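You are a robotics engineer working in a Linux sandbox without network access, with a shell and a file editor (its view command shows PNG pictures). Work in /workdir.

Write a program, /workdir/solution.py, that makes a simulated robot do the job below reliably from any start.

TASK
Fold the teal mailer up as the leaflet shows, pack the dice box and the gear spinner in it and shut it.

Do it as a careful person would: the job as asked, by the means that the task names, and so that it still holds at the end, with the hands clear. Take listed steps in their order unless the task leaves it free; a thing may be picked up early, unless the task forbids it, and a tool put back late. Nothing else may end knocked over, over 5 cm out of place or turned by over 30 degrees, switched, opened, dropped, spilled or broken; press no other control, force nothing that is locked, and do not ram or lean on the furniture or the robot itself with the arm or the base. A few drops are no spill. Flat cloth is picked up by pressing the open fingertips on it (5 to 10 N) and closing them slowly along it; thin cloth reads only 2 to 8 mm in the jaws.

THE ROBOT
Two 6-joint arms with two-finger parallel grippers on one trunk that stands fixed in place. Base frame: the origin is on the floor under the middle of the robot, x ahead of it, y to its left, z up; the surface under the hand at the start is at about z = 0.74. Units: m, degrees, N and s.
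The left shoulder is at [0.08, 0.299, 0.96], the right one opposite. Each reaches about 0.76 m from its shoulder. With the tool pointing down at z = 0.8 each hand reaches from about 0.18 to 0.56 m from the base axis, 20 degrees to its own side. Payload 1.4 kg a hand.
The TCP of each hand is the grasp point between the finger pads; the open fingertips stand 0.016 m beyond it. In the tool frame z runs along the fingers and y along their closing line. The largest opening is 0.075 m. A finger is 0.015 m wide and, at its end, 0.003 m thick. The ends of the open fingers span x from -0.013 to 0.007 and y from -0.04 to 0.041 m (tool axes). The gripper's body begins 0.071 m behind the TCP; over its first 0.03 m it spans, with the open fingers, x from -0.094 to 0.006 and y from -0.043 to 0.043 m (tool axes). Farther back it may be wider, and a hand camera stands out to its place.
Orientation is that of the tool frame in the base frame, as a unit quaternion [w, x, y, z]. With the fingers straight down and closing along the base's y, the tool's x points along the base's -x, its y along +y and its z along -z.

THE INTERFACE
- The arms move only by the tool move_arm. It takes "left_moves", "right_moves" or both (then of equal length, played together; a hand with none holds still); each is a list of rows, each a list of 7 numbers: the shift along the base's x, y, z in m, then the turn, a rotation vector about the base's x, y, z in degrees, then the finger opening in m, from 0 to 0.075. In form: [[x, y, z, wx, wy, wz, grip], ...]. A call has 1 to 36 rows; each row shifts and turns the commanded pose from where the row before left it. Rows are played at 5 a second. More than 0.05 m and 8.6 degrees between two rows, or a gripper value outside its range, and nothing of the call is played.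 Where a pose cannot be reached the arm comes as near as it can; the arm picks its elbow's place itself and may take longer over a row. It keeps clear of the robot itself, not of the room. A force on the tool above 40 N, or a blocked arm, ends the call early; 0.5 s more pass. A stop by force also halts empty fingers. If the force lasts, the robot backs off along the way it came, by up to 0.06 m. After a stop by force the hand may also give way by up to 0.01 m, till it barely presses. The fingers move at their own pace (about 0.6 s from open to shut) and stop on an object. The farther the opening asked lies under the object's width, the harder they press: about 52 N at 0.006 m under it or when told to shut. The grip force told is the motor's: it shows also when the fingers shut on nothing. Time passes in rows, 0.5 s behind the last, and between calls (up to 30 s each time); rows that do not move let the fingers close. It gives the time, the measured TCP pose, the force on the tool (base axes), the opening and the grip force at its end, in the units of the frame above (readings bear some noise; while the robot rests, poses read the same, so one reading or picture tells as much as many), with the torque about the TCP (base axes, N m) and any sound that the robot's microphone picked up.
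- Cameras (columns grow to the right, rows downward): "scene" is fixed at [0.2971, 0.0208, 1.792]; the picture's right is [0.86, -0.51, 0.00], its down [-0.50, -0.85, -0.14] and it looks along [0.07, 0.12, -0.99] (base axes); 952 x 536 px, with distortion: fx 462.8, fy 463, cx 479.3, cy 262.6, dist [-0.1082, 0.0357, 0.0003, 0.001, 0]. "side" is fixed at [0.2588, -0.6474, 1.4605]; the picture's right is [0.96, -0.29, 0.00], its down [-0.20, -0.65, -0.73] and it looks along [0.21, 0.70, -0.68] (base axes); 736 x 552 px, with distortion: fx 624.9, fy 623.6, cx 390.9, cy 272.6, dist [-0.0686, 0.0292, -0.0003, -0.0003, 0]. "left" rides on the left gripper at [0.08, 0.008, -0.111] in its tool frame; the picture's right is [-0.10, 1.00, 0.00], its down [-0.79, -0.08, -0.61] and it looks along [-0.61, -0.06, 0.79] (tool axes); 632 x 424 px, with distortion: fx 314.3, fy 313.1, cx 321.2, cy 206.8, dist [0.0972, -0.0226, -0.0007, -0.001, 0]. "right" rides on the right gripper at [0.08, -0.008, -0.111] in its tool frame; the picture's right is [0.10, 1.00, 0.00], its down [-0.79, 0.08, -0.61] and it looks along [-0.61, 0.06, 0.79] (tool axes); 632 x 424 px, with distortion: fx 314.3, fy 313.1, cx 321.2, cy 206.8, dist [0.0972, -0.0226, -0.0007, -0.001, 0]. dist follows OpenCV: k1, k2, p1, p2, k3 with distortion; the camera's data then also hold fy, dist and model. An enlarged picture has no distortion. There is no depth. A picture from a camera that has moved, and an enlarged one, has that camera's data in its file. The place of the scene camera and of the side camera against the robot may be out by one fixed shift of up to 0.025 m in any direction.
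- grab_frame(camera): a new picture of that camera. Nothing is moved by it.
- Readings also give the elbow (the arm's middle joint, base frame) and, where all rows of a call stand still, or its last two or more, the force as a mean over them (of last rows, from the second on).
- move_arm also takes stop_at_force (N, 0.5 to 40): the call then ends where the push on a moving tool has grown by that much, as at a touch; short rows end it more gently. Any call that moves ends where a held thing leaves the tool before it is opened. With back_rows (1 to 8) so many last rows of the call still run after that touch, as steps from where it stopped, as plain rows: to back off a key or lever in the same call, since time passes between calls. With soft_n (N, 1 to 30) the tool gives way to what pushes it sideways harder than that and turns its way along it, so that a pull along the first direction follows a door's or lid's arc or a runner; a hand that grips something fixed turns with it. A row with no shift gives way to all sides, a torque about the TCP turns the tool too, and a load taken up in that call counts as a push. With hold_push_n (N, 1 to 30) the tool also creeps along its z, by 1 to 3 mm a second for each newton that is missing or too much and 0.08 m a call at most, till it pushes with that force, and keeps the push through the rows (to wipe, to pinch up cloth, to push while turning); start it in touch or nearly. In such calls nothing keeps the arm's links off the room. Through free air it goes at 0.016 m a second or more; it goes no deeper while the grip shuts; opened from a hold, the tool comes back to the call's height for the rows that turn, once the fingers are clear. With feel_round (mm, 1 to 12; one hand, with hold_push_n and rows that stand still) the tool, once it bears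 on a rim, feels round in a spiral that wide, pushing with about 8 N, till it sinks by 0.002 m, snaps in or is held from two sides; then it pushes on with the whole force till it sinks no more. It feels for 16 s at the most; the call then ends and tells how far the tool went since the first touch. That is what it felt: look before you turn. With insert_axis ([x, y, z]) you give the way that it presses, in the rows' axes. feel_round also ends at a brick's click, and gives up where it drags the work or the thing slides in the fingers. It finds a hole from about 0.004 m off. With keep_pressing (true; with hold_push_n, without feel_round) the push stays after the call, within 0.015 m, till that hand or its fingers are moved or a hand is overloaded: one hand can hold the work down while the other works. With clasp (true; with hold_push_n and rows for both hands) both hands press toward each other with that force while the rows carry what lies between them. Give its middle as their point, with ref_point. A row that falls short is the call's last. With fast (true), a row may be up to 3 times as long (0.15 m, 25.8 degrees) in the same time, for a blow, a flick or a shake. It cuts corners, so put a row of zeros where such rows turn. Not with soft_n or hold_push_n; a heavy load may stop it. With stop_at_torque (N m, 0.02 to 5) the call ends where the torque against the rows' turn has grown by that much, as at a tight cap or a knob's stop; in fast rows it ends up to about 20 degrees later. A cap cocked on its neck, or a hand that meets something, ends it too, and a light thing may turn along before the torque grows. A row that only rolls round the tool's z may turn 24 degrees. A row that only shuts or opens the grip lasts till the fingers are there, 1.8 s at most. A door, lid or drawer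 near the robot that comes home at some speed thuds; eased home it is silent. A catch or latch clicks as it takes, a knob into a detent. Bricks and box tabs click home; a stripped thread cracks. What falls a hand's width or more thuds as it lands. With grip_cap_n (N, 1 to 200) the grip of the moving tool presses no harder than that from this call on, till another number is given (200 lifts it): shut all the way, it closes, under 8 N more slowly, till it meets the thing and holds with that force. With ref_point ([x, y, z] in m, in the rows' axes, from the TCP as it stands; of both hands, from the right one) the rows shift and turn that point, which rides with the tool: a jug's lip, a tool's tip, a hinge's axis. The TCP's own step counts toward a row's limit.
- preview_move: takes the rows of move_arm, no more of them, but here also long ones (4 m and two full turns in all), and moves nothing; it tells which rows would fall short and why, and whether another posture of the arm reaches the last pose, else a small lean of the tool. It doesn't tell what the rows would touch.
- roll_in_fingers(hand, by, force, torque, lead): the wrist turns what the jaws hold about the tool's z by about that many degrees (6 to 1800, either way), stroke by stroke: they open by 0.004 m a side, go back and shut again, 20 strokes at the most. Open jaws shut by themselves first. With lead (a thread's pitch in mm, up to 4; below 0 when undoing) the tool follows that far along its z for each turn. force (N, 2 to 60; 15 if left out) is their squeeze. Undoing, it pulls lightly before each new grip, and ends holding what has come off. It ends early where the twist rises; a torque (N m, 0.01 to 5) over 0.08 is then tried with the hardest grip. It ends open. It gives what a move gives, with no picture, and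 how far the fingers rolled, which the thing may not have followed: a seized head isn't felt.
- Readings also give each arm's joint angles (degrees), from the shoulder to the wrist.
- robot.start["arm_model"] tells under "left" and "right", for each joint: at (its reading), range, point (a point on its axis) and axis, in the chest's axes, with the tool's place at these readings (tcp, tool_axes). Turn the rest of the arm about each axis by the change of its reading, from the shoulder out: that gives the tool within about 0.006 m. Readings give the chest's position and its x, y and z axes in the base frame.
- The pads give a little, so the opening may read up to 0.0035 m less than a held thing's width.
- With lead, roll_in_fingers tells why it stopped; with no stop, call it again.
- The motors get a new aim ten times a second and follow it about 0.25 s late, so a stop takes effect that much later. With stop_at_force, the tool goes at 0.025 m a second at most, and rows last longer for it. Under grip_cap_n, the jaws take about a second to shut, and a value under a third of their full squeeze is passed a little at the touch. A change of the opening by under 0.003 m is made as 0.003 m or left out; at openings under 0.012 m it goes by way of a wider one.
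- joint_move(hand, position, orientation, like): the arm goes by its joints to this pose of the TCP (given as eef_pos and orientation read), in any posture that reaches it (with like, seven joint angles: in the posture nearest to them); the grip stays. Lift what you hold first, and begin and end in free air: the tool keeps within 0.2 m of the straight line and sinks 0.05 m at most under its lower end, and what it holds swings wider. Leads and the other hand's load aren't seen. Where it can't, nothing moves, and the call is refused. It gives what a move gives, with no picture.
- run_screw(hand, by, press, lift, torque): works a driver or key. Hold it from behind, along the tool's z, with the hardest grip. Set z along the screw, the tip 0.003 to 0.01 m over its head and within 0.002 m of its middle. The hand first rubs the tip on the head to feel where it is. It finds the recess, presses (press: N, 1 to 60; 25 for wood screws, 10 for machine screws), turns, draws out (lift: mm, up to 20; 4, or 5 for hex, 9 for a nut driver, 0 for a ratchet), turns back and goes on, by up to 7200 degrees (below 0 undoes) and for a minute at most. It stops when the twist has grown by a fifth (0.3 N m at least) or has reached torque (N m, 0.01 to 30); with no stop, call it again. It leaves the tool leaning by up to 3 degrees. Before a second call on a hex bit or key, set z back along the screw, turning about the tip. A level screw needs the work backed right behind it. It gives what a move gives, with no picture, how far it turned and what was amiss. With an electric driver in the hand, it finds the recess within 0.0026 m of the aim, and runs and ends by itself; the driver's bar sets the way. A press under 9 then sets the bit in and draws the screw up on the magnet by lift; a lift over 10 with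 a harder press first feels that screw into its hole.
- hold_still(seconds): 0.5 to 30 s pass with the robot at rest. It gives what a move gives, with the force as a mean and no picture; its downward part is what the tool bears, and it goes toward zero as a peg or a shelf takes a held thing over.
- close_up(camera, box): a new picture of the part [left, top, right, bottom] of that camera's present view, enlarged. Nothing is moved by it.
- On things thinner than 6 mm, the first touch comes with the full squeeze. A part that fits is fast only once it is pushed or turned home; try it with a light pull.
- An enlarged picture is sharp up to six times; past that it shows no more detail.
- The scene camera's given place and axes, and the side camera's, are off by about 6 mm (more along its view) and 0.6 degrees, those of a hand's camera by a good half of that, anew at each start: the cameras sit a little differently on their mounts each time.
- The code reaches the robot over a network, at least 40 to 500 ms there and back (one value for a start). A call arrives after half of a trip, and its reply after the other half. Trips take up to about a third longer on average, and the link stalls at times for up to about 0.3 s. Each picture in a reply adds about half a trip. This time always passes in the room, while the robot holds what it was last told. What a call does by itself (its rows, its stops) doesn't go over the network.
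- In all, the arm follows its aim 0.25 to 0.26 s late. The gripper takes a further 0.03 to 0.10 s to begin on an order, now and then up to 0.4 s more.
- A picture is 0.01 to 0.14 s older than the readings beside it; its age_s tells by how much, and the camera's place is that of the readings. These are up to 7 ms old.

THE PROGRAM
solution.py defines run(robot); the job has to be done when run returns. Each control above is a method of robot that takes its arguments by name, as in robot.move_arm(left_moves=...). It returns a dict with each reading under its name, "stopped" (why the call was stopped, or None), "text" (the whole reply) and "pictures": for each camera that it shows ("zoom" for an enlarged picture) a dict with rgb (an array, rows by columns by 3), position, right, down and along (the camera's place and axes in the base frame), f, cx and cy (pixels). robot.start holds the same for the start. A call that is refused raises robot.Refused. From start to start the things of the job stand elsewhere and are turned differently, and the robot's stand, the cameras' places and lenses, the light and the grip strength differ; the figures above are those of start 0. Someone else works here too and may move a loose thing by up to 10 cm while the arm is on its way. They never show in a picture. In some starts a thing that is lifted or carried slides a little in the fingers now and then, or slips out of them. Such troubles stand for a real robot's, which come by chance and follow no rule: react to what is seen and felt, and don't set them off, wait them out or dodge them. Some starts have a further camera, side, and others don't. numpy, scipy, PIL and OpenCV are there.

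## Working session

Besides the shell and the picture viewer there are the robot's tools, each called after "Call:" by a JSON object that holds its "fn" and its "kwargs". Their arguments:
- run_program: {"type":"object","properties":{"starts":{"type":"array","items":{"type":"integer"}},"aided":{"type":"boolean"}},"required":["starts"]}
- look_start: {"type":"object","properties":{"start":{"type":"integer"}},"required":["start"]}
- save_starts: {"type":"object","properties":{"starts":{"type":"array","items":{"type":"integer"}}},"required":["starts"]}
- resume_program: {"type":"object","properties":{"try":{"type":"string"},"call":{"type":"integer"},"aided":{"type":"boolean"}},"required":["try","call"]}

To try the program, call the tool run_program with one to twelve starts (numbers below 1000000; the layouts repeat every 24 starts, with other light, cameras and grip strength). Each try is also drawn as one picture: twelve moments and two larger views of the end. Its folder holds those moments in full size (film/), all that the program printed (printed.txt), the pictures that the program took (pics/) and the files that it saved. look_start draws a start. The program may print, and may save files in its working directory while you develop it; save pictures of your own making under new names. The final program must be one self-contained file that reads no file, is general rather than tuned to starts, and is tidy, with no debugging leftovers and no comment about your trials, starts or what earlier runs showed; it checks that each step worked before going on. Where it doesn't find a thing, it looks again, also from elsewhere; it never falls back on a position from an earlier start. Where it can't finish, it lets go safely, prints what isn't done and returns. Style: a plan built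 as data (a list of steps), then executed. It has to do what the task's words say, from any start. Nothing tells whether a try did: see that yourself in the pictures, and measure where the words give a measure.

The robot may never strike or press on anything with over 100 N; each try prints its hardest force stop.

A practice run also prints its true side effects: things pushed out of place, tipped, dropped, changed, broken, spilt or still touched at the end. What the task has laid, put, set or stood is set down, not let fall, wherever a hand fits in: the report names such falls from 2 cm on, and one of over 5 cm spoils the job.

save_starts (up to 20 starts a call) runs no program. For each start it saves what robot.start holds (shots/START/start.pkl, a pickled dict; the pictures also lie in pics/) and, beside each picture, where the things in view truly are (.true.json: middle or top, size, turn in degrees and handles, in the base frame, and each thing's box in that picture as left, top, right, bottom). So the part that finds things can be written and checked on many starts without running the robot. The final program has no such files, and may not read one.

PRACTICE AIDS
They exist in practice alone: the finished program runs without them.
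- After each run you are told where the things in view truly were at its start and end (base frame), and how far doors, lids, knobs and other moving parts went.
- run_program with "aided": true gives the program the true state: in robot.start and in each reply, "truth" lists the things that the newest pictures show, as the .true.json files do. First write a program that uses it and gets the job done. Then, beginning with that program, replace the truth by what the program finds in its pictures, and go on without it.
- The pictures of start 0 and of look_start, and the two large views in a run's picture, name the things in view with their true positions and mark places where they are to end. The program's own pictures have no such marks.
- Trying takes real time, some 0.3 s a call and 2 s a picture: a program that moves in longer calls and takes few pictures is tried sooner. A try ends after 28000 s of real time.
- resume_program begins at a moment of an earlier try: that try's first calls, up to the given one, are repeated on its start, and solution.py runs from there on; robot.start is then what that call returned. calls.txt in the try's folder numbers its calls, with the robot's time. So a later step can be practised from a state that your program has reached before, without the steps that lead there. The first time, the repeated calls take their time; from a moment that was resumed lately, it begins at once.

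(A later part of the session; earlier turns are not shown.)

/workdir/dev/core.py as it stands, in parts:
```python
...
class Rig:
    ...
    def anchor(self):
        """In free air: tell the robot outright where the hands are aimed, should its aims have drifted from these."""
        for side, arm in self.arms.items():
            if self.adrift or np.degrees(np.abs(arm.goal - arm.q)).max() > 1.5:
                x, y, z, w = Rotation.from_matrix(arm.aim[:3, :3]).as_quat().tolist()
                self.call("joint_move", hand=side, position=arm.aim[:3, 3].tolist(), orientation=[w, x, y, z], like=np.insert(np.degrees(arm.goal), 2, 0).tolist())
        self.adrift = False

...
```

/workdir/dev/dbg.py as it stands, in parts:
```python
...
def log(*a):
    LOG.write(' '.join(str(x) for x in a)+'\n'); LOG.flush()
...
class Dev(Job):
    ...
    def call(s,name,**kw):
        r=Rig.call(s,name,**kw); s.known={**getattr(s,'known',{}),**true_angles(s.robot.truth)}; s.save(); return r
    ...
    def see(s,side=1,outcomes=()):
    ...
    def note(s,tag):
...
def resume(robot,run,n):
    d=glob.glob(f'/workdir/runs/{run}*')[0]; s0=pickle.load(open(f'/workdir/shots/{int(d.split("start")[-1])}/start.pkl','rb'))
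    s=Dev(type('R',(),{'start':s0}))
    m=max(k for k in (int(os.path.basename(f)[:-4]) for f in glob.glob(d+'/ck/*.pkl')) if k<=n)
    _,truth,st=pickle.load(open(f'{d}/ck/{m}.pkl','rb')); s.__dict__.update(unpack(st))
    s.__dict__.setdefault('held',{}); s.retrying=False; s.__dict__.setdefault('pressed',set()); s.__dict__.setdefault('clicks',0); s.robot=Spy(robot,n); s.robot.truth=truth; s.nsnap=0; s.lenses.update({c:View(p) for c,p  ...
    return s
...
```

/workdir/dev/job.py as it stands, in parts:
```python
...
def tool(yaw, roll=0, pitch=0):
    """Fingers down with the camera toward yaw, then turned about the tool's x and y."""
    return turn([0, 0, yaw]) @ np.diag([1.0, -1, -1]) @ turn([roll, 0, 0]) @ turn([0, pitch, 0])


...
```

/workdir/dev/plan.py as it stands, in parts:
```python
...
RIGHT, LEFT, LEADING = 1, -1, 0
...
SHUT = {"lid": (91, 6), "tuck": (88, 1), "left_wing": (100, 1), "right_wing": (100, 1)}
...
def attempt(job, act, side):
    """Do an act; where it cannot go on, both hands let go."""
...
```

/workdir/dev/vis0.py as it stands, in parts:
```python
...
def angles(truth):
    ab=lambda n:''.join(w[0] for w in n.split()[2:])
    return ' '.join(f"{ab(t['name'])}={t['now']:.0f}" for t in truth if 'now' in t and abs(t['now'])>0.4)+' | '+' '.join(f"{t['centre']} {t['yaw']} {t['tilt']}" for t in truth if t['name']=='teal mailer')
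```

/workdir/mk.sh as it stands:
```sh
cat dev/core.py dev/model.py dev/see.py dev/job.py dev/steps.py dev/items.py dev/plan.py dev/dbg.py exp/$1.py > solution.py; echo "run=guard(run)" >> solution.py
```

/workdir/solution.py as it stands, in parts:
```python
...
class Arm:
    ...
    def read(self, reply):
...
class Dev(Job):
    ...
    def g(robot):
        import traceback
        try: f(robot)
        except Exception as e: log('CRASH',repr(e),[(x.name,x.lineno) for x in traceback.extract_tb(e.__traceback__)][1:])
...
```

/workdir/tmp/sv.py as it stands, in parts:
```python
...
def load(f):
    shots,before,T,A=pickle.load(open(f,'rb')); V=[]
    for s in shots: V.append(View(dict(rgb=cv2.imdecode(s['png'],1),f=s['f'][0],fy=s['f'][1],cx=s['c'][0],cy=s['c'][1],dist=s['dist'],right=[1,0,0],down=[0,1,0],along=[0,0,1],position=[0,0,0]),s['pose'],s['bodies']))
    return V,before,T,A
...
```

```bash
cd /workdir && cat dev/job.py
```

```text
# ---------------------------------------------------------------- moves in the mailer's frame
# x runs to the mailer's right, y toward its lid; places are in mm. Moves are written for the
# right hand (side 1) and mirrored for the left hand (side -1).

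HAND = {1: "right", -1: "left"}
TIP = (-1, 0, 16)


def tool(yaw, roll=0, pitch=0):
    """Fingers down with the camera toward yaw, then turned about the tool's x and y."""
    return turn([0, 0, yaw]) @ np.diag([1.0, -1, -1]) @ turn([roll, 0, 0]) @ turn([0, pitch, 0])


def at(place, rotation, point=TIP, grip=None, force=(0, 0, 0), rows=1, on=None):
    """A waypoint that puts a point of the tool at a place of the mailer, or of a folded panel (on)."""
    pose = frame(rotation, (np.array(place, float) - rotation @ point) * MM)
    return Way(pose if on is None else on @ pose, None if grip is None else grip * MM, force, np.array(point) * MM, rows)


def stay(grip=None, force=(0, 0, 0), point=TIP, rows=1):
    return Way(None, None if grip is None else grip * MM, force, np.array(point) * MM, rows)


def full(name):
    return name if name in PANELS else "right " + name.replace("_", " ")


def folded(name, **angles):
    """A panel's pose in the mailer's frame; the keywords name creases on the right side."""
    return panel_poses(np.eye(4), {full(k): v for k, v in angles.items()})[full(name)]


def turning(angles, rotations):
    """The tool's rotation as a function of a flap's angle, through the given ones."""
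    between = Slerp(angles, Rotation.from_matrix(np.array(rotations)))
    return lambda angle: between(np.clip(angle, angles[0], angles[-1])).as_matrix()


def cos_sin(angle):
    return np.cos(np.radians(angle)), np.sin(np.radians(angle))


def lying(x, y, yaw):
    return frame(turn([0, 0, yaw]), [x, y, TABLE])


def yaw_of(T):
    return np.degrees(np.arctan2(T[1, 0], T[0, 0]))


def around(pose, margin, *shapes):
    """Points that enclose the mailer, with its creases as in any of the shapes, by a margin in mm."""
    corners = np.vstack([apply(T, np.c_[outline, np.zeros(len(outline))] * MM)
                         for angles in shapes for T, (_, _, _, outline) in zip(panel_stack(pose, angles), PANELS.values())])
    return (corners[:, None] + np.vstack([np.eye(3), -np.eye(3)]) * margin * MM).reshape(-1, 3)


LOOKOUT = {HAND[side]: at((350, -245 * side, 1035), tool(-109 * side, 0, -40)).pose for side in HAND}
ASIDE = [{HAND[side]: at((x, -y * side, z), tool(180, 0, pitch)).pose for side in HAND}
         for x, y, z, pitch in ((280, 470, 950, 0), (450, 480, 1010, -20), (400, 250, 1010, -20), (290, 250, 950, 0))]
POSE_SPREAD = np.r_[0.01, 0.01, 0.0003, np.radians([0.15, 0.15, 6])]
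VIEW_SPREAD = np.r_[[1 * MM] * 3, np.radians([0.15] * 3)]


class Job(Rig):
    """The hands at work on the mailer, whose pose and crease angles are as last seen."""

    def __init__(self, robot):
        super().__init__(robot)
        self.pose = lying(0.42, 0, 0)
        self.angles = dict.fromkeys(CREASES, 0.0)
        self.spreads = dict.fromkeys(CREASES, 1.0)
        self.lead = 1
        self.surveyed = False
        self.retrying = False
        self.places = {}
        self.held = {}
        self.pressed = set()

    def crease(self, name, side):
        name = name.replace("_", " ")
        return name if name in PANELS else f"{HAND[side]} {name}"

    def see(self, side=1, outcomes=()):
        """Measure the mailer with the scene camera and both hands' cameras. Its creases are as they were
        or as in one of the outcomes, each of which gives some creases' angles and by how much they may differ."""
        guesses = [[{**known, **{self.crease(name, side): change[k] for name, change in outcome.items()}}
                    for k, known in enumerate((self.angles, self.spreads))] for outcome in (*outcomes, {})]
        for hands, turns in ((LOOKOUT, ()), (LOOKOUT, range(-40, 41, 4)), (ASIDE[0], range(-180, 180, 4)), (ASIDE[2], range(-180, 180, 4))):
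            self.travel(hands)
            for _ in range(2 if turns else 0):
                view = self.look("scene")
                self.pose = max((search_mailer(view, self.pose, angles, turns) for angles, _ in guesses), key=lambda found: found[1])[0]
            views = [self.look(camera, around(self.pose, 25, guesses[0][0], self.angles)) for camera in self.lenses]
            shapes = [measure(views, self.pose, *guess) for guess in guesses]
            shape = max(shapes, key=lambda other: other.likeness + 45 * (other is shapes[0]))
            if shape.share > 0.55:
                self.pose, self.angles = lying(*shape.pose[:2, 3], yaw_of(shape.pose)), shape.angles
                self.spreads = {crease: min(spread, 5) for crease, spread in shape.spreads.items()}
                return
        raise Trouble("the mailer cannot be made out")

    def placed(self, side, way):
        across, swap = np.diag([side, 1, 1, 1.0]), np.diag([1, side, 1, 1.0])
        pose = None if way.pose is None else self.pose @ across @ way.pose @ swap
        return Way(pose, way.grip, self.pose[:3, :3] @ (way.force * [side, 1, 1]), way.point * [1, side, 1], way.rows)

    def do(self, paths, speed=0.15, **options):
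        return self.move({HAND[s]: [self.placed(s, way) for way in path] for s, path in paths.items()}, speed, **options)

    def where(self, side, point=TIP):
        """Where a point of the tool is now, mirrored like the moves."""
        T = inverse(self.pose) @ self.arms[HAND[side]].pose
        return apply(T, np.multiply(point, [1, side, 1]) * MM) * [side, 1, 1] / MM

    def angle(self, name, side=1):
        return self.angles[self.crease(name, side)]

    def panel(self, side, name, **angles):
        """A panel's pose as last seen, or with other crease angles, mirrored like the moves."""
        seen = {crease: self.angle(crease.replace("right ", ""), side) for crease in CREASES if "left" not in crease}
        return folded(name, **{**seen, **angles})
```

```bash
cd /workdir && grep -h "side pressed\|side held" runs/100_start1*/log.txt runs/09[0-9]_start*/log.txt 2>/dev/null | sed 's/: .*|/ |/' | cut -c1-110 | head -24; ls runs/101_start119 runs/101_start119/film; sed -n 620,640p runs/101_start119/calls.txt | cut -c1-200 | head -3
```

```text
[416] 828s side held | d-2,0,-1[(1, 0)] R(77,-14,40) F(-2,0,14) w9 L(201,-21,57) F(1,-1,1) w75
[437] 882s side held | d-2,-1,0[(1, 0)] R(77,-14,41) F(-1,0,13) w9
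[486] 984s side pressed | d1,-1,0[(1, 0)] R(74,-23,66) F(0,0,15) w30
[527] 1037s side pressed | d1,0,0 R(75,-23,66) F(0,-1,14) w30
[543] 1062s side held | d-1,-1,-1 L(77,-15,42) F(1,2,10) w9
[560] 1107s side held | d-3,-1,0[(1, 0)] R(76,-13,41) F(-2,1,11) w9
[577] 1154s side held | d-3,0,-1[(1, 0)]
[589] 1193s side pressed | d1,-1,0 R(73,-24,65) F(0,0,14) w30
[405] 720s side held | d-2,-1,0[(1, 0)] R(80,-16,41) F(0,-3,14) w9 L(202,-23,55) F(0,-1,0) w75
[426] 774s side held | d-2,-1,0[(1, 0)]
[474] 871s side pressed | d1,-1,0 R(74,-31,65) F(1,-1,14) w30
[514] 920s side pressed | d1,-1,0 R(74,-30,65) F(1,-1,14) w31
[530] 946s side held | d0,-1,-1[(1, 0)] L(75,-14,40) F(2,1,15) w9
[547] 993s side held | d-2,-1,0 R(81,-17,41) F(0,-3,13) w9
[564] 1036s side held | d-1,-1,0
[584] 1082s side pressed | d1,-1,0 R(74,-31,65) F(0,-3,16) w30
[428] 750s side held | d0,-1,0[(1, 0)]
[428] 750s side held | d0,-1,0[(1, 0)] R(77,-14,44) F(-1,1,16) w9
[428] 751s side held | d-1,-1,1[(1, 0)]
runs/101_start119:
calls.txt
film
film.png
pics
printed.txt
solution.py

runs/101_start119/film:
00_0s.png
01_71s.png
02_137s.png
03_217s.png
04_388s.png
05_542s.png
06_773s.png
07_992s.png
08_1111s.png
09_1309s.png
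10_1542s.png
11_1744s.png
620 1202.0 s close_up
621 1202.3 s close_up
622 1207.5 s move_arm
```

```bash
cd /workdir && awk '/== press the left wall/{f=1} /== fold the right wing/{f=0} f' runs/103_start119/log.txt | grep -v '^$' | cut -c1-210; sed -n '/^class Arm/,/^class Rig/p' dev/core.py
```

```text
[547] == press the left wall's tab into its slot
[549] 1056s pressed: lt=95 li=84 | d0,-2,0[(1, 0)] L(72,-14,57) F(1,0,18) w0
[554] 1062s SEE 408,-5,-87 lt=95(-7) li=84(+8) rt=93(-4) ri=86(+6)
[554] 1062s item at 465 28:  | d0,-2,0[(1, 0)] [[441.0, -30.0], [-462.0, 35.0]]
[554] == pack the gear spinner
[557] 1078s gear spinner moved 4.9 0.0 grasp -156 -30:  | d0,-2,0[(1, 0)]
[562] 1089s above:  | d0,-2,0[(1, 0)] L(23,4,84) F(-3,-1,-1) w51
[565] 1094s down:  | d0,-1,0 L(20,7,12) F(0,0,4) w51
[567] 1097s packed:  | d0,-1,0[(1, 0)] L(22,4,106) F(1,0,-2) w56
[572] 1100s SEE 408,-5,-87 lt=95(-7) li=84(+8) rt=93(-4) ri=86(+6)
[575] 1100s item at 27 8:  | d1,0,0[(1, 0)] [[441.0, -30.0], [-23.0, 10.0]]
[577] 1100s item at 440 -30:  | d1,0,0[(1, 0)] [[441.0, -30.0], [-23.0, 10.0]]
[577] 1100s item leaves [26.9936  8.3988]:  | d1,0,0[(1, 0)] [[441.0, -30.0], [-23.0, 10.0]]
[577] == draw the mailer to where both hands reach it
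[581] 1116s carried: front=90 | d3,0,0
[585] 1118s SEE 417,-3,-90 lo=90(+3) lt=95(-7) li=84(+8) rt=93(-4) ri=86(+6)
[585] == slide the gear spinner aside to make room
[587] 1127s side pressed: rt=93 | d-5,0,-1 R(70,-16,76) F(1,0,18) w30
[590] 1133s slid:  | d-5,0,-1 L(45,11,23) F(3,1,4) w0 [[450.0, -10.0], [-40.0, 18.0]]
[596] 1142s SEE 417,3,-91 ERR(2.6,1.1,0.0) lt=94(-6) li=85(+7) rt=93(-4) ri=87(+5)
[600] 1142s item leaves [51.8289 24.7902]:  | d1,-3,0 [[451.0, -11.0], [-40.0, 18.0]]
[600] == pack the dice box
[605] 1152s dice box moved 58.0 -0.6 grasp 179 -30:  | d1,-3,0
[608] 1153s dice box moved 49.1 -0.3 grasp 178 -30:  | d1,-2,0
[623] 1182s dice box moved 23.9 -3.3 grasp 179 -30:  | d1,-3,0
[626] 1184s dice box moved 10.4 1.8 grasp 176 -30:  | d1,-3,0
[631] 1195s above:  | d1,-2,0 R(23,4,83) F(0,0,0) w45
[634] 1199s down:  | d1,-2,0 R(21,6,10) F(1,0,6) w45
[636] 1203s packed:  | d2,-2,0 R(21,5,110) F(2,-1,-1) w50
[640] 1205s SEE 417,3,-91 lo=90(+3) lt=94(-6) li=85(+7) rt=93(-4) ri=87(+5)
[642] 1205s item at 21 -0:  | d1,1,0 [[22.0, 0.0], [-40.0, 18.0]]
[646] 1205s item reaches 87 8:  | d1,1,0 [[22.0, 0.0], [-40.0, 18.0]]
[646] == slide the gear spinner clear of the lid's flaps
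[648] 1216s side pressed:  | d-5,1,0 R(70,-13,77) F(3,1,20) w30
[651] 1222s slid: back=87 rbe=90 | d-5,2,-1 R(70,-17,77) F(1,0,18) w30 L(28,39,23) F(-4,-3,4) w0 [[37.0, -4.0], [-7.0, 21.0]]
[657] 1232s SEE 419,8,-91 ERR(2.8,1.8,-0.1) lo=90(+3) lt=94(-6) li=85(+7) rt=92(-4) ri=87(+5)
[659] 1232s item reaches 31 -8:  | d2,-3,0 [[36.0, -4.0], [-7.0, 20.0]]
[661] 1232s item reaches 69 -54:  | d2,-3,0 [[36.0, -4.0], [-7.0, 20.0]]
[661] == slide the dice box clear of the lid's flaps
[663] 1241s side pressed: back=89 lid=-14 | d2,-3,0 L(75,-32,62) F(1,2,12) w30
[666] 1248s slid:  | d1,-3,0 R(29,6,24) F(3,-3,4) w0 [[25.0, 8.0], [-24.0, 24.0]]
[667] 1249s slid:  | d1,-3,0 R(18,16,25) F(2,-1,1) w0 [[25.0, 8.0], [-24.0, 24.0]]
[673] 1258s SEE 419,9,-91 ERR(2.2,2.3,-0.1) lo=90(+4) lt=95(-7) li=84(+8) rt=92(-4) ri=87(+5)
[675] 1258s item reaches 49 -38:  | d2,-2,0[(1, 0)] [[24.0, 7.0], [-24.0, 22.0]]
class Arm:
    """Kinematics of one arm, with what has been learnt about the errors of its readings."""

    STIFFNESS = np.array([80, 80, 80, 10, 10, 10.0])
    MASSES = (1.47, 0.98, 0.47, 0.4, 0.6)
    ERROR_MEAN = np.r_[np.zeros(6), [0.05] * 6, [0.15] * 6, -0.14, [-0.04] * 5]
    ERROR_SPREAD = np.r_[0.7, 0.7, 0.7, 2, 2, 2, 0.01, 0.08, 0.15, 0.3, 0.6, 0.6, [0.1] * 6, [0.04] * 6]
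    TOOL_SPREAD = np.r_[[1.5 * MM] * 3, [np.radians(0.2)] * 3]

    def __init__(self, start, side):
        model = start["arm_model"][side]
        chest = frame(orthonormal(np.array(start["chest axes"]).T), start["chest position"])
        self.side = side
        self.q0 = np.radians(np.array(model["at"])[JOINTS])
        self.limits = np.radians(np.array(model["range"])[JOINTS])
        self.axes = np.array(model["axis"])[JOINTS] @ chest[:3, :3].T
        self.axes /= np.linalg.norm(self.axes, axis=1)[:, None]
        self.points = apply(chest, np.array(model["point"])[JOINTS])
        self.home = chest @ frame(orthonormal(np.array(model["tool_axes"]).T), model["tcp"])
        self.cross = [np.cross(np.eye(3), a) for a in self.axes]
        self.errors = self.ERROR_MEAN.copy()
        self.tool = np.zeros(6)
        self.heading = np.zeros(6)
        self.lead = np.radians(np.outer([-1, 1], [0.17, 0.6, 0.4, 0.2, 0.35, 0.25]))
        self.q = self.q0.copy()
        self.read(start)
        self.mount = inverse(self.reading) @ View(start["pictures"][side]).pose
        self.aim = self.reading
        self.goal = self.q.copy()
        self.push = np.zeros(6)
        self.load = np.zeros(6)
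        self.grip = min(start[side + "_width"], 0.075)

    def chain(self, q):
        """Tool pose, joint axes and points on them."""
        R, t = np.eye(3), np.zeros(3)
        axes, points = np.empty((6, 3)), np.empty((6, 3))
        for i, (d, K) in enumerate(zip(q - self.q0, self.cross)):
            axes[i], points[i] = R @ self.axes[i], R @ self.points[i] + t
            R = R @ (np.eye(3) + np.sin(d) * K + (1 - np.cos(d)) * K @ K)
            t = points[i] - R @ self.points[i]
        return frame(R, t) @ self.home, axes, points

    def jacobian(self, q):
        T, axes, points = self.chain(q)
        return T, np.vstack([np.cross(axes, T[:3, 3] - points).T, axes.T])

    def features(self, q, heading):
        """What each joint's error depends on: nothing, the torque that it bears, its sign, the last motion."""
        T, axes, p = self.chain(q)
        centres = np.array([(p[1] + p[2]) / 2, (p[2] + p[3]) / 2, p[4], p[5], apply(T, [-0.043, 0, -0.08])])
        torque = -np.cross(axes, T[:3, 3] - p) @ self.load[:3] - axes @ self.load[3:]
        for j in range(1, 6):
            arm = (np.array(self.MASSES[j - 1:])[:, None] * (centres[j - 1:] - p[j])).sum(0)
            torque[j] += 9.81 * (axes[j, 1] * arm[0] - axes[j, 0] * arm[1])
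        return np.array([np.ones(6), torque, np.tanh(torque / 0.1), heading])

    def joint_error(self, q, heading):
        return np.radians((self.features(q, heading) * self.errors.reshape(4, 6)).sum(0))

    def true_pose(self, q, heading):
        return self.chain(q + self.joint_error(q, heading))[0] @ nudged(np.eye(4), self.tool)

    def solve(self, T, q, steps=40):
        """Joint angles near q that put the bare chain at T, and what is left over in m."""
        weight = np.array([1, 1, 1, 0.2, 0.2, 0.2])
        for _ in range(steps):
            now, J = self.jacobian(q)
            e, J = gap(T, now) * weight, J * weight[:, None]
            if np.abs(e).max() < 2e-5:
                break
            d = np.linalg.solve(J.T @ J + 1e-4 * np.eye(6), J.T @ e)
            q = np.clip(q + d * min(1, 0.4 / (np.abs(d).max() + 1e-12)), self.limits[:, 0], self.limits[:, 1])
        return q, float(np.linalg.norm(e))

    def joints_for(self, T, q, heading):
        """The joint readings at which the tool truly is at T."""
        error = self.joint_error(q, heading)
        q, left = self.solve(T @ inverse(nudged(np.eye(4), self.tool)), q + error)
        return q - self.joint_error(q - error, heading), left

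    def strain(self, q, load):
        """How far the joints have to be led for the tool to exert this force and torque, short of what counts as a blocked arm."""
        J = self.jacobian(q)[1]
        strain = J.T @ load / self.STIFFNESS
        return strain / max(1, np.degrees(np.abs(strain).max()) / 11, np.linalg.norm(J[:3] @ strain) / 0.107)

    def read(self, reply):
        w, x, y, z = reply[self.side + "_orientation"]
        self.reading = frame(Rotation.from_quat([x, y, z, w]).as_matrix(), reply[self.side + "_eef_pos"])
        q = np.radians(np.array(reply[self.side + "_joint angles"])[JOINTS])
        self.heading = np.clip(self.heading + np.degrees(q - self.q) / 0.15, -1, 1)
        self.q = q
        self.force = np.array(reply[self.side + "_force"])
        self.width = reply[self.side + "_width"]

    def slacken(self):
        """Note that the robot now aims the hand where it is."""
        self.aim, self.goal, self.push, self.load = self.reading, self.q.copy(), np.zeros(6), np.zeros(6)

    @property
    def pose(self):
        return self.true_pose(self.q, self.heading)

    def bodies(self):
        """The corners of the fingers and of the gripper's body, with a margin."""
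        cuts = [[(x, self.width / MM / 2 + y, z) for x in (7, heel) for y in (-2, thick)] for z, heel, thick in ((18, -9, 5), (-13, -36, 11), (-66, -94, 34))]
        parts = [np.multiply(a + b, [1, sign, 1]) for a, b in zip(cuts, cuts[1:]) for sign in (1, -1)]
        parts.append([(x, y, z) for x in (9, -96) for y in (-62, 62) for z in (-58, -100)])
        return [apply(self.pose, np.array(corners) * MM) for corners in parts]


def calibrate(arms, sightings, mailer):
    """Fit both arms' errors to sightings (side, joints, heading, tool pose on the mailer); gives the mailer's pose."""
    starts = {"left": 0, "right": 30}
    spread = np.r_[np.tile(np.r_[Arm.ERROR_SPREAD, Arm.TOOL_SPREAD], 2), 0.1, 0.1, 0.3]
    noise = np.r_[[0.7 * MM] * 3, [np.radians(0.13)] * 3]
    for _ in range(4):
        now = np.concatenate([*(np.r_[arms[s].errors - Arm.ERROR_MEAN, arms[s].tool] for s in starts), np.zeros(3)])
        H, g = np.diag(1 / spread ** 2), -now / spread ** 2
        for side, q, heading, seen in sightings:
            arm, k = arms[side], starts[side]
            T, joint = arm.true_pose(q, heading), arm.jacobian(q + arm.joint_error(q, heading))[1]
            J = np.zeros((6, len(spread)))
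            J[:, k:k + 24] = np.hstack([joint * np.radians(f) for f in arm.features(q, heading)])
            J[:3, k + 24:k + 27] = J[3:, k + 27:k + 30] = T[:3, :3]
            J[0, -3] = J[1, -2] = J[5, -1] = -1
            J[:3, -1] = -np.cross([0, 0, 1], T[:3, 3] - mailer[:3, 3])
            miss = gap(mailer @ seen, T)
            w = 1 / noise ** 2 / (1 + np.mean((miss / noise) ** 2) / 9) ** 0.5
            H += J.T @ (J * w[:, None])
            g += J.T @ (w * miss)
        step = np.linalg.solve(H, g)
        for side, k in starts.items():
            arms[side].errors += step[k:k + 24]
            arms[side].tool += step[k + 24:k + 30]
        mailer = nudged(mailer, np.r_[step[-3:-1], 0, 0, 0, step[-1]])
    return mailer


class Way:
    """A waypoint: the tool's pose (None: stay), the opening, and a force to exert at a point of the tool."""

    def __init__(self, pose=None, grip=None, force=(0, 0, 0), point=(0, 0, 0.016), rows=1):
        self.pose, self.grip, self.rows = pose, grip, rows
        self.force, self.point = np.array(force, float), np.array(point, float)


class Rig:
```

```bash
cd /workdir && sed -n '/^class Rig/,$p' dev/core.py
```

```text
class Rig:
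    """Both arms, moved by true tool poses."""

    def __init__(self, robot):
        self.robot = robot
        self.arms = {side: Arm(robot.start, side) for side in SIDES}
        self.lenses = {camera: View(robot.start["pictures"][camera]) for camera in ("scene", *SIDES)}
        self.scene = self.lenses["scene"].pose
        self.time = robot.start["time"]
        self.adrift = False
        self.clicks = 0

    def call(self, name, **arguments):
        reply = getattr(self.robot, name)(**arguments)
        self.clicks += "heard: click" in reply["text"]
        if "left_eef_pos" in reply:
            self.time = reply["time"]
            for arm in self.arms.values():
                arm.read(reply)
        return reply

    def look(self, camera, points=None):
        """A new picture; with points, an enlarged one of the part that holds them."""
        pose = self.arms[camera].pose @ self.arms[camera].mount if camera in SIDES else self.scene
        lens = self.lenses[camera]
        if points is not None:
            pixels = np.clip(lens.project(points, pose), 0, lens.teal.shape[::-1])
            box = [int(v) for v in (*pixels.min(0), *pixels.max(0))]
        if points is None or min(box[2] - box[0], box[3] - box[1]) < 20:
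            picture = self.call("grab_frame", camera=camera)["pictures"][camera]
        else:
            picture = self.call("close_up", camera=camera, box=box)["pictures"]["zoom"]
        return View(picture, pose, [body for arm in self.arms.values() for body in arm.bodies()])

    def rows(self, arm, poses, grips, loads):
        """Rows through true poses; each joint is led by what its friction takes."""
        rows, q, heading = [], arm.goal, arm.heading
        for T, grip, arm.load in zip(poses, grips, loads):
            new, left = arm.joints_for(T, q, heading)
            if left > 0.01:
                raise OutOfReach(f"the {arm.side} hand cannot reach {T[:3, 3].round(3)}")
            heading = np.clip(heading + np.degrees(new - q) / 0.15, -1, 1)
            arm.push = np.clip(arm.push + 8 * (new - q), arm.lead[0], arm.lead[1])
            q = new
            rows += self.rows_to(arm, q + arm.push + arm.strain(q, arm.load), grip)
        arm.goal = q
        return rows

    def rows_to(self, arm, q, grip):
        aim = arm.chain(np.clip(q, arm.limits[:, 0], arm.limits[:, 1]))[0]
        step = gap(aim, arm.aim)
        arm.aim, arm.grip = aim, grip
        n = int(max(np.linalg.norm(step[:3]) / 0.049, np.degrees(np.linalg.norm(step[3:])) / 8.5)) + 1
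        return [[float(v) for v in (*step[:3] / n, *np.degrees(step[3:]) / n, grip)]] * n

    def play(self, rows, **options):
        n = max(len(r) for r in rows.values())
        rows = {s: r + [[0.0] * 6 + [self.arms[s].grip]] * (n - len(r)) for s, r in rows.items()}
        for i in range(0, n, 36):
            reply = self.call("move_arm", **{s + "_moves": r[i:i + 36] for s, r in rows.items()}, **options)
            self.adrift |= bool(reply["stopped"]) or "out of reach" in reply["text"]
            if reply["stopped"]:
                self.take_up(rows)
                if "left the tool" not in reply["stopped"]:
                    raise Trouble(reply["stopped"])
                return False
            for side, arm in self.arms.items():
                short = np.linalg.norm(gap(arm.chain(arm.goal)[0], arm.reading)[:3])
                if f"{side} hand out of reach" in reply["text"] and short > 4 * MM:
                    arm.slacken()
                    return False
        return True

    def take_up(self, moved):
        """A stop leaves both hands slack where they are; one that was holding the work takes up its aim again."""
        rows = {}
        for side, arm in self.arms.items():
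            if side in moved:
                arm.slacken()
            else:
                arm.aim = arm.reading
                rows[side + "_moves"] = self.rows_to(arm, arm.goal + arm.push + arm.strain(arm.goal, arm.load), arm.grip)
        if rows:
            self.call("move_arm", **rows)

    def anchor(self):
        """In free air: tell the robot outright where the hands are aimed, should its aims have drifted from these."""
        for side, arm in self.arms.items():
            if self.adrift or np.degrees(np.abs(arm.goal - arm.q)).max() > 1.5:
                x, y, z, w = Rotation.from_matrix(arm.aim[:3, :3]).as_quat().tolist()
                self.call("joint_move", hand=side, position=arm.aim[:3, 3].tolist(), orientation=[w, x, y, z], like=np.insert(np.degrees(arm.goal), 2, 0).tolist())
        self.adrift = False

    def reaches(self, side, poses):
        """Whether the hand can go through these poses, by its own joints' ranges and by the robot's word."""
        arm = self.arms[side]
        q, last, rows = arm.goal, arm.aim, []
        for T in poses:
            q, left = arm.joints_for(T, q, arm.heading)
            spare = np.degrees(np.minimum(q - arm.limits[:, 0], arm.limits[:, 1] - q))
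            if left > 0.001 or spare.min() < 6 or spare[2] < 15 or (arm.chain(q)[0] @ arm.mount)[0, 3] < 0.21:
                return False
            step, last = gap(arm.chain(q)[0], last), arm.chain(q)[0]
            rows.append([*step[:3].tolist(), *np.degrees(step[3:]).tolist(), 0.075])
        return "fall short" not in self.call("preview_move", **{side + "_moves": rows})["text"]

    def move(self, paths, speed=0.15, **options):
        """paths: for each hand a list of ways; the hands pass their waypoints together."""
        arms = {s: self.arms[s] for s in paths}
        last = {s: (a.true_pose(a.goal, a.heading), a.grip, a.load) for s, a in arms.items()}
        poses, grips, loads = ({s: [] for s in paths} for _ in range(3))
        for i in range(max(len(p) for p in paths.values())):
            ends, pivots, n = {}, {}, 1
            for s, path in paths.items():
                way = path[min(i, len(path) - 1)]
                T = last[s][0] if way.pose is None else way.pose
                load = np.r_[way.force, np.cross(T[:3, :3] @ way.point, way.force)]
                ends[s], pivots[s] = (T, last[s][1] if way.grip is None else way.grip, load), frame(None, way.point)
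                step = gap(T @ pivots[s], last[s][0] @ pivots[s])
                length, angle = np.linalg.norm(step[:3]), np.linalg.norm(step[3:])
                n = max(n, way.rows, int(max(length, 0.12 * angle) / (speed / 5) + 0.999), int(np.degrees(angle) / 7.5) + 1)
            for s, pivot in pivots.items():
                poses[s] += [blend(last[s][0] @ pivot, ends[s][0] @ pivot, k / n) @ inverse(pivot) for k in range(1, n + 1)]
                grips[s] += [ends[s][1]] * n
                loads[s] += list(np.linspace(last[s][2], ends[s][2], n + 1)[1:])
            last = ends
        drafts = {s: copy.copy(arm) for s, arm in arms.items()}
        rows = {s: self.rows(drafts[s], poses[s], grips[s], loads[s]) for s in paths}
        for s, draft in drafts.items():
            vars(arms[s]).update(vars(draft))
        return self.play(rows, **options)

    def travel(self, poses):
        """Take open hands through free air to these poses: straight if their joints allow it, else by the joints."""
        try:
            self.move({side: [Way(T, 0.075)] for side, T in poses.items()}, 0.3, grip_cap_n=200)
        except OutOfReach:
            self.move({side: [Way(None, 0.075)] for side in poses}, grip_cap_n=200)
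            for side, T in poses.items():
                arm = self.arms[side]
                arm.goal = arm.joints_for(T, arm.q0, arm.heading)[0]
                arm.aim = arm.chain(arm.goal)[0]
        self.anchor()

    def lag(self, side):
        """The shift that the hand lacks to be where it was sent."""
        arm = self.arms[side]
        return gap(arm.chain(arm.goal)[0], arm.chain(arm.q)[0])[:3]


class Trouble(Exception):
    """A step cannot go on as it was meant to."""


class OutOfReach(Trouble):
    """A move was not begun because a hand cannot follow it."""
```

```bash
cd /workdir && cat >> dev/dbg.py <<'E'
def graft(robot,run,ck,n,outcomes=()):
    "state of a dev run's checkpoint on another try of the same start"
    j=resume(robot,run,ck); j.robot.n=n; j.call('hold_still',seconds=0.5); j.adrift=True; j.anchor(); j.see(LEFT,outcomes); return j
E
cat > exp/g2.py <<'E'
def run(robot):
    j=graft(robot,'103_start119',722,621)
    for h,a in j.arms.items(): log(h,a.errors.reshape(4,6).round(2).tolist(),a.tool.round(4))
    log({k:round(v) for k,v in j.angles.items()})
    j.note('start'); attempt(j,close_lid,LEFT); j.see(LEFT,[SHUT,{"lid": (45, 12), "tuck": (62, 8)}])
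E
sh mk.sh g2; ls runs/103_start119/ck | sort -n | tail -8 | tr '\n' ' '
```

```text
767.pkl 768.pkl 769.pkl 770.pkl 771.pkl 772.pkl 773.pkl 774.pkl 
```

Call:
{"fn": "resume_program", "kwargs": {"try": "101_start119", "call": 621, "aided": true}}

```text
start 119: the program ran to its end; ended at 1319 s after 47 calls; force stops 0; side effects: none; picture: runs/104_start119/film.png
truly, at the start (base frame, m): teal mailer middle [0.541, 0.095, 0.741], turned 103.0 degrees; dice box middle [0.408, -0.22, 0.749], turned -172.0 degrees; teal mailer inside top [0.537, 0.094, 0.743], turned 103.0 degrees; gear spinner middle [0.481, 0.411, 0.748], turned -167.0 degrees; teal mailer tuck flap middle [0.308, 0.041, 0.741], turned to -0.0 degrees (shut 90.0, open 0.0); teal mailer left lid wing middle [0.404, -0.034, 0.741], turned to 0.0 degrees (shut 90.0, open 0.0); teal mailer lid middle [0.383, 0.058, 0.741], turned to -0.0 degrees (shut 90.0, open 0.0); teal mailer left back ear middle [0.486, -0.023, 0.741], turned to 0.0 degrees (shut 90.0, open 0.0); teal mailer right lid wing middle [0.361, 0.15, 0.741], turned to 0.0 degrees (shut 90.0, open 0.0); teal mailer back wall middle [0.461, 0.076, 0.741], turned to -0.0 degrees (shut 90.0, open 0.0); teal mailer right back ear middle [0.439, 0.176, 0.741], turned to 0.0 degrees (shut 90.0, open 0.0); teal mailer left outer wall middle [0.567, -0.016, 0.741], turned to -0.0 degrees (shut 90.0, open 0.0); teal mailer left wall top middle [0.575, -0.049, 0.741], turned to -0.0 degrees (shut 90.0, open 0.0); teal mailer left inner wall middle [0.582, -0.081, 0.741], turned to -0.0 degrees (shut 90.0, open 0.0); teal mailer right outer wall middle [0.515, 0.206, 0.741], turned to -0.0 degrees (shut 90.0, open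 0.0); teal mailer right wall top middle [0.507, 0.239, 0.741], turned to -0.0 degrees (shut 90.0, open 0.0)
truly, at the end (base frame, m): teal mailer middle [0.441, -0.001, 0.741], turned -91.0 degrees; dice box middle [0.444, -0.029, 0.752], turned 177.0 degrees; teal mailer inside top [0.445, -0.001, 0.743], turned -91.0 degrees; gear spinner middle [0.458, 0.023, 0.751], turned 151.0 degrees; teal mailer right lid wing middle [0.437, -0.069, 0.815], turned to 99.7 degrees (shut 90.0, open 0.0); teal mailer right wall top middle [0.439, -0.081, 0.802], turned to 90.6 degrees (shut 90.0, open 0.0); teal mailer left lid wing middle [0.44, 0.067, 0.815], turned to 100.3 degrees (shut 90.0, open 0.0); teal mailer left wall top middle [0.443, 0.079, 0.802], turned to 92.8 degrees (shut 90.0, open 0.0); teal mailer tuck flap middle [0.386, 0.0, 0.855], turned to 51.4 degrees (shut 90.0, open 0.0); teal mailer right outer wall middle [0.439, -0.085, 0.772], turned to 89.6 degrees (shut 90.0, open 0.0); teal mailer right front ear middle [0.411, -0.08, 0.77], turned to 90.1 degrees (shut 90.0, open 0.0); teal mailer right inner wall middle [0.439, -0.077, 0.773], turned to 88.7 degrees (shut 90.0, open 0.0); teal mailer right back ear middle [0.468, -0.082, 0.77], turned to 90.0 degrees (shut 90.0, open 0.0); teal mailer left outer wall middle [0.443, 0.082, 0.772], turned to 89.6 degrees (shut 90.0, open 0.0); teal mailer left front ear middle [0.415, 0.08, 0.77], turned to 89.5 degrees (shut 90.0, open 0.0); teal mailer lid middle [0.452, -0.001, 0.832], turned to 52.2 degrees (shut 90.0, open 0.0)
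truly, parts that move: teal mailer tuck flap turns from 90 (shut) to 0 (open) degrees: -0 at the start, -0 to 97.8 on the way, 51.4 at the end; teal mailer left lid wing turns from 90 (shut) to 0 (open) degrees: 0 at the start, -1.5 to 172 on the way, 100.3 at the end; teal mailer lid turns from 90 (shut) to 0 (open) degrees: -0 at the start, -25.2 to 86.8 on the way, 52.2 at the end; teal mailer left back ear turns from 90 (shut) to 0 (open) degrees: 0 at the start, -1 to 172 on the way, 89.5 at the end; teal mailer right lid wing turns from 90 (shut) to 0 (open) degrees: 0 at the start, -3.6 to 172 on the way, 99.7 at the end; teal mailer back wall turns from 90 (shut) to 0 (open) degrees: -0 at the start, -0 to 138.1 on the way, 90.6 at the end; teal mailer right back ear turns from 90 (shut) to 0 (open) degrees: 0 at the start, -4.9 to 165.2 on the way, 90 at the end; teal mailer left outer wall turns from 90 (shut) to 0 (open) degrees: -0 at the start, -0.1 to 90.5 on the way, 89.6 at the end
```

```bash
cd /workdir; grep -v '^$' runs/104_start119/log.txt | cut -c1-260
```

```text
[628] 1207s SEE 419,-5,-90 ERR(2.2,-0.5,-0.0) lid=-11 tuck=56 lw=100 lt=93(-5) li=86(+6) ri=88(+3)
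left [[0.2, 0.22, 0.66, 1.48, 1.26, 2.57], [0.05, -0.05, 0.03, 0.16, -0.73, 0.05], [0.15, 0.15, 0.16, 0.16, 0.05, 0.15], [-0.1, 0.02, -0.03, 0.03, -0.08, -0.05]] [-0.0008 -0.0005  0.0002 -0.0018 -0.0026 -0.0003]
right [[-0.52, -0.6, -3.74, 3.47, 0.11, -2.53], [0.05, 0.18, 0.35, 1.92, -0.79, 0.07], [0.15, 0.14, 0.07, 0.16, 0.13, 0.16], [-0.13, 0.16, -0.24, 0.23, -0.03, -0.07]] [ 0.0003 -0.0011  0.0016  0.0088 -0.0017 -0.0002]
{'front': 89, 'back': 90, 'lid': -10, 'tuck': 58, 'left front ear': 90, 'left back ear': 90, 'left wing': 101, 'left outer': 92, 'left top': 88, 'left inner': 92, 'right front ear': 90, 'right back ear': 90, 'right wing': 99, 'right outer': 90, 'right top': 89
[628] 1207s start: rw=100 lw=100 rt=91 tuck=56 lid=-11 | d0,-2,0
[630] 1215s side pressed: ri=89 back=90 | d-4,-2,0 R(71,-17,76) F(3,0,19) w31
[632] 1220s above:  | d-4,-2,0 L(-4,73,185) F(1,4,1) w34
[633] 1221s lid-2: tuck=62 lid=-1 | d-4,-2,0 L(-3,55,183) F(1,2,2) w38
[634] 1222s lid6: tuck=66 lid=12 | d-4,-2,0 L(-1,33,171) F(0,2,3) w35
[635] 1224s lid18: tuck=72 lid=25 | d-4,-2,0 L(-2,8,159) F(1,4,5) w29
[636] 1225s lid30: tuck=75 lid=42 | d-4,-2,0 L(-1,-15,137) F(0,2,4) w29
[637] 1226s lid42: tuck=82 lid=53 | d-4,-2,0 L(0,-26,117) F(2,-2,4) w33
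[638] 1228s lid50: tuck=83 lid=68 | d-4,-2,-1 L(-1,-38,95) F(1,-1,2) w31
[639] 1229s lid59: tuck=81 lid=77 | d-4,-2,-1 L(0,-43,82) F(2,-2,2) w31
[640] 1230s lid67: tuck=76 front=91 lid=81 | d-4,-2,-1 L(-1,-45,74) F(-3,-6,7) w31
[641] 1231s lid70: tuck=74 lid=82 | d-4,-2,-1 L(-1,-48,70) F(0,-2,4) w35
[642] 1236s lid71: tuck=66 lid=84 | d-5,4,-1 L(3,-45,68) F(0,-2,3) w35
[643] 1237s press3: tuck=56 | d-4,2,-1 L(2,-57,68) F(-2,-1,1) w60
[644] 1238s press5: tuck=43 lid=86 | d-4,2,-1 L(1,-57,64) F(-3,-3,10) w60
[645] 1239s press8: tuck=38 | d-4,2,-1
[646] 1242s closed:  | d-3,9,-1
[668] 1314s SEE 430,-2,-91 front=91(-5) lid=52(+4) tuck=51(-3) lt=93(-5) li=86(+6) ri=89(+3)
```

```bash
cd /workdir && sed -n 1,80p dev/items.py; grep -v '^$' runs/103_start119/log.txt | head -12 | cut -c1-250; cat > tmp/cal.py <<'E'
import glob,pickle,os,sys,numpy as np
sys.path.insert(0,'/workdir')
src=open('/workdir/solution.py').read()
os.chdir('/workdir/tmp'); g={'__name__':'sol'}; exec(src,g)
seen=set()
for d in sorted(glob.glob('/workdir/runs/*_start*'),reverse=True):
    st=int(d.split('start')[-1]); cks=glob.glob(d+'/ck/*.pkl')
    if st in seen or not cks: continue
    f=max(cks,key=lambda f:int(os.path.basename(f)[:-4]))
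    try: s=g['unpack'](pickle.load(open(f,'rb'))[2])
    except Exception as e: continue
    if not s.get('surveyed'): continue
    seen.add(st); A=g['Arm']
    print(st,*[f"{h[0]} chi2={(((a.errors-A.ERROR_MEAN)/A.ERROR_SPREAD)**2).sum():.0f} c={a.errors[7:11].round(2)}" for h,a in s['arms'].items()])
E
python3 tmp/cal.py 2>&1 | head -40
```

```text
# ---------------------------------------------------------------- learning the robot's errors

def fit_view(view, pose, reaches=(20, 14, 10, 6, 4, 3, 2, 2)):
    """Correct a view's pose by the flat blank at pose; gives how many rim points fit and how many there are."""
    flat = dict.fromkeys(CREASES, 0.0)
    view.pose = pose @ inverse(search_mailer(view, pose, flat, range(-12, 13, 4))[0]) @ view.pose
    return fit_shape([view], pose, flat, [1e-6] * 6, dict.fromkeys(CREASES, 1e-3), [[0.05] * 3 + [0.1] * 3], reaches)[3].sum(1)


def find_blank(job):
    """The flat blank's pose as the scene camera shows it."""
    flat = dict.fromkeys(CREASES, 0.0)
    for hands in ASIDE:
        job.travel(hands)
        pose = search_mailer(job.look("scene"), job.pose, flat, range(0, 360, 4))[0]
        view = job.look("scene", around(pose, 25, flat))
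        pose, _, _, counts = fit_shape([view], pose, flat, POSE_SPREAD, dict.fromkeys(CREASES, 1e-3), [VIEW_SPREAD * 1e-3], (12, 8, 6, 4, 3))
        if counts[0].sum() > 60:
            return lying(*pose[:2, 3], yaw_of(pose)), view
    raise Trouble("the flat mailer is not to be seen")


def sight_blank(job, side, chance):
    """Look at the blank with one hand from many postures; gives the sightings for calibrate."""
    arm, home, sights = job.arms[HAND[side]], job.arms[HAND[side]].pose, []
    for _ in range(20000):
        R = tool(180 + 35 * side + chance.uniform(-90, 90), chance.uniform(-35, 35), chance.uniform(-40, 15))
        T = frame(R, job.pose[:3, 3] + [chance.uniform(-0.15, 0.12), -side * chance.uniform(-0.08, 0.2), chance.uniform(0.1, 0.18)])
        eye, sight = apply(T, [0.08, 0, -0.111]), R @ [-0.5, 0, 0.86]
        aimed = np.linalg.norm(eye + sight * (TABLE - eye[2]) / sight[2] - apply(job.pose, [0, 0.05, 0])) < 0.1
        if aimed and T[0, 3] < 0.55 and job.reaches(arm.side, [blend(arm.pose, T, t) for t in (0.25, 0.5, 0.75, 1)]):
            job.travel({arm.side: T})
            view = job.look(arm.side)
            fitting, shown = fit_view(view, job.pose)
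            if fitting > max(60, 0.7 * shown):
                sights.append((view, arm.q, arm.heading, arm.goal + arm.push - arm.q))
            if len(sights) == 11:
                break
    job.travel({arm.side: home})
    if len(sights) < 6:
        raise Trouble(f"the {arm.side} hand's camera does not make out the flat mailer")
    views, _, headings, lags = zip(*sights)
    arm.mount = fit_mount(views, arm.mount)
    for j, (heading, lag) in enumerate(zip(np.transpose(headings), np.transpose(lags))):
        A = np.c_[np.ones(len(lag)), heading]
        middle, half = np.linalg.solve(A.T @ A + np.eye(2), A.T @ lag + [0, arm.lead[1, j]])
        arm.lead[:, j] = middle + np.array([-1, 1]) * max(half, 0.001)
    return [(arm.side, q, heading, inverse(job.pose) @ view.pose @ inverse(arm.mount)) for view, q, heading, _ in sights]


def survey(job, side):
    """Find the blank, and learn from pictures of it where the hands and the scene camera truly are."""
    job.pose, chance = find_blank(job)[0], np.random.default_rng(1)
    sightings = sight_blank(job, -1, chance) + sight_blank(job, 1, chance)
    again, view = find_blank(job)
    if np.abs(gap(again, job.pose) * [1, 1, 1, 0.2, 0.2, 0.2]).max() > 2 * MM:
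        raise Trouble("the mailer has been moved")
    job.pose = calibrate(job.arms, sightings, job.pose)
    job.lead = 1 if job.pose[1, 1] < 0 else -1
    view.pose = job.pose @ inverse(again) @ view.pose
    fit_shape([view], job.pose, job.angles, [1e-6] * 6, dict.fromkeys(CREASES, 1e-3), [[0.02] * 3 + [0.01] * 3], (6, 4, 3, 2, 2))
    job.scene, job.surveyed = view.pose, True


# ---------------------------------------------------------------- the things to pack

class Item:
    """A thing to pack: its outline and height in mm, and how strongly a pixel has its colour."""

    def __init__(self, name, outline, height, colour, least):
        self.name, self.height, self.colour, self.least = name, height, colour, least
        self.corners = np.array([(x, y, z) for x, y in outline for z in (0, height)]) * MM
        self.width = 2 * max(y for _, y in outline)
        self.round = len(outline) > 4

    def blobs(self, view, z):
        """The hulls, in pixels, of the patches of its colour that are about its size."""
        mask = ((self.colour(*np.moveaxis(view.smooth, 2, 0)) > self.least) & (view.free > 0)).astype("u1")
[0] == find the flat mailer
D [-10.4  -1.8   0.    0.    0.   -3.6]
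[82] 94s SEE 531,93,103 
[84] == set the gear spinner aside
[87] 99s gear spinner moved 6.2 0.0 grasp -165 -20:  | d0,0,0 R(-289,251,296) F(0,2,-1) w75 L(-320,9,65) F(0,2,0) w75
[92] 108s down:  | d0,0,0 L(-382,26,7) F(0,-2,5) w51
[99] 115s SEE 531,93,103 
[101] == set the dice box aside
[104] 120s dice box moved 14.6 2.5 grasp 188 -20:  | d1,1,0 R(-272,222,67) F(-1,2,0) w75 L(-189,142,292) F(0,1,0) w75
[109] 130s down:  | d1,1,0 R(-514,234,7) F(0,0,7) w45
[116] 137s SEE 531,93,103 
[116] == turn the flat mailer toward the hands
119 l chi2=15 c=[-0.05  0.03  0.16 -0.73] r chi2=180 c=[ 0.18  0.35  1.92 -0.79]
116 l chi2=25 c=[ 0.03  0.21  0.51 -0.86] r chi2=14 c=[ 0.04 -0.1   0.03 -0.08]
109 l chi2=11 c=[-0.01  0.03  0.44 -0.09] r chi2=10 c=[ 0.04  0.04 -0.07 -0.65]
100 l chi2=6 c=[ 0.05  0.19  0.03 -0.41] r chi2=9 c=[ 0.08  0.04  0.29 -0.86]
110 l chi2=8 c=[ 0.01  0.03  0.14 -0.55] r chi2=8 c=[ 0.02  0.1   0.05 -0.42]
104 l chi2=16 c=[ 0.01  0.18  0.19 -0.12] r chi2=9 c=[ 0.05  0.04  0.12 -0.19]
53 l chi2=6 c=[ 0.01  0.16  0.07 -0.23] r chi2=8 c=[ 0.    0.01  0.22 -0.23]
91 l chi2=19 c=[ 0.    0.    0.09 -0.29] r chi2=11 c=[ 0.03  0.07  0.13 -0.44]
23 l chi2=12 c=[-0.02  0.04  0.22 -0.63] r chi2=17 c=[ 0.06  0.08  0.4  -0.47]
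22 l chi2=7 c=[ 0.01  0.13  0.42 -0.02] r chi2=9 c=[ 0.06 -0.05 -0.02 -0.55]
20 l chi2=18 c=[ 0.02  0.12  0.47 -0.15] r chi2=13 c=[ 0.07  0.02  0.16 -0.15]
17 l chi2=11 c=[-0.02  0.17  0.27 -0.41] r chi2=4 c=[ 0.03  0.03  0.2  -0.19]
13 l chi2=18 c=[ 0.09  0.02  0.65 -0.15] r chi2=8 c=[ 0.06  0.04  0.06 -0.53]
0 l chi2=4 c=[ 0.03  0.02  0.31 -0.28] r chi2=4 c=[ 0.03 -0.04 -0.02 -0.1 ]
21 l chi2=13 c=[ 0.04  0.03  0.07 -0.13] r chi2=18 c=[ 0.04 -0.03  0.12 -0.28]
19 l chi2=23 c=[-0.03  0.07  0.12 -0.14] r chi2=15 c=[-0.01 -0.03  0.25 -0.67]
15 l chi2=12 c=[-0.02 -0.02  0.51 -0.31] r chi2=14 c=[ 0.05 -0.2  -0.07 -0.29]
14 l chi2=10 c=[ 0.02  0.09  0.25 -0.58] r chi2=6 c=[ 0.01  0.05  0.08 -0.24]
18 l chi2=10 c=[ 0.02  0.16  0.33 -0.11] r chi2=5 c=[ 0.03 -0.01 -0.09 -0.58]
16 l chi2=9 c=[ 0.07  0.09  0.23 -0.18] r chi2=12 c=[-0.02  0.09  0.09 -0.09]
11 l chi2=13 c=[ 0.02 -0.    0.06 -0.44] r chi2=8 c=[ 0.07 -0.11  0.16 -0.56]
9 l chi2=30 c=[ 0.    0.12  0.21 -0.31] r chi2=27 c=[ 0.01 -0.05 -0.23 -0.46]
8 l chi2=20 c=[ 0.01  0.17  0.2  -0.28] r chi2=10 c=[ 0.04 -0.03  0.2  -0.48]
7 l chi2=7 c=[ 0.05  0.05  0.17 -0.14] r chi2=6 c=[ 0.05 -0.04  0.12 -0.4 ]
12 l chi2=3 c=[ 0.    0.1   0.31 -0.04] r chi2=17 c=[ 0.02  0.03  0.14 -0.52]
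10 l chi2=11 c=[ 0.04  0.1   0.06 -0.04] r chi2=26 c=[ 0.01  0.11 -0.2  -0.84]
5 l chi2=21 c=[ 0.05  0.22  0.6  -0.28] r chi2=10 c=[ 0.01  0.01  0.18 -0.34]
6 l chi2=15 c=[ 0.02  0.09  0.19 -0.1 ] r chi2=13 c=[ 0.01  0.02  0.26 -0.05]
4 l chi2=7 c=[ 0.02  0.27  0.16 -0.28] r chi2=6 c=[ 0.07  0.01  0.13 -0.58]
3 l chi2=5 c=[ 0.03  0.15  0.08 -0.25] r chi2=8 c=[ 0.03  0.    0.15 -0.84]
2 l chi2=6 c=[ 0.01  0.15  0.36 -0.31] r chi2=5 c=[ 0.06 -0.02  0.12 -0.33]
1 l chi2=8 c=[ 0.02  0.17  0.21 -0.1 ] r chi2=7 c=[ 0.02 -0.09  0.06 -0.14]
```

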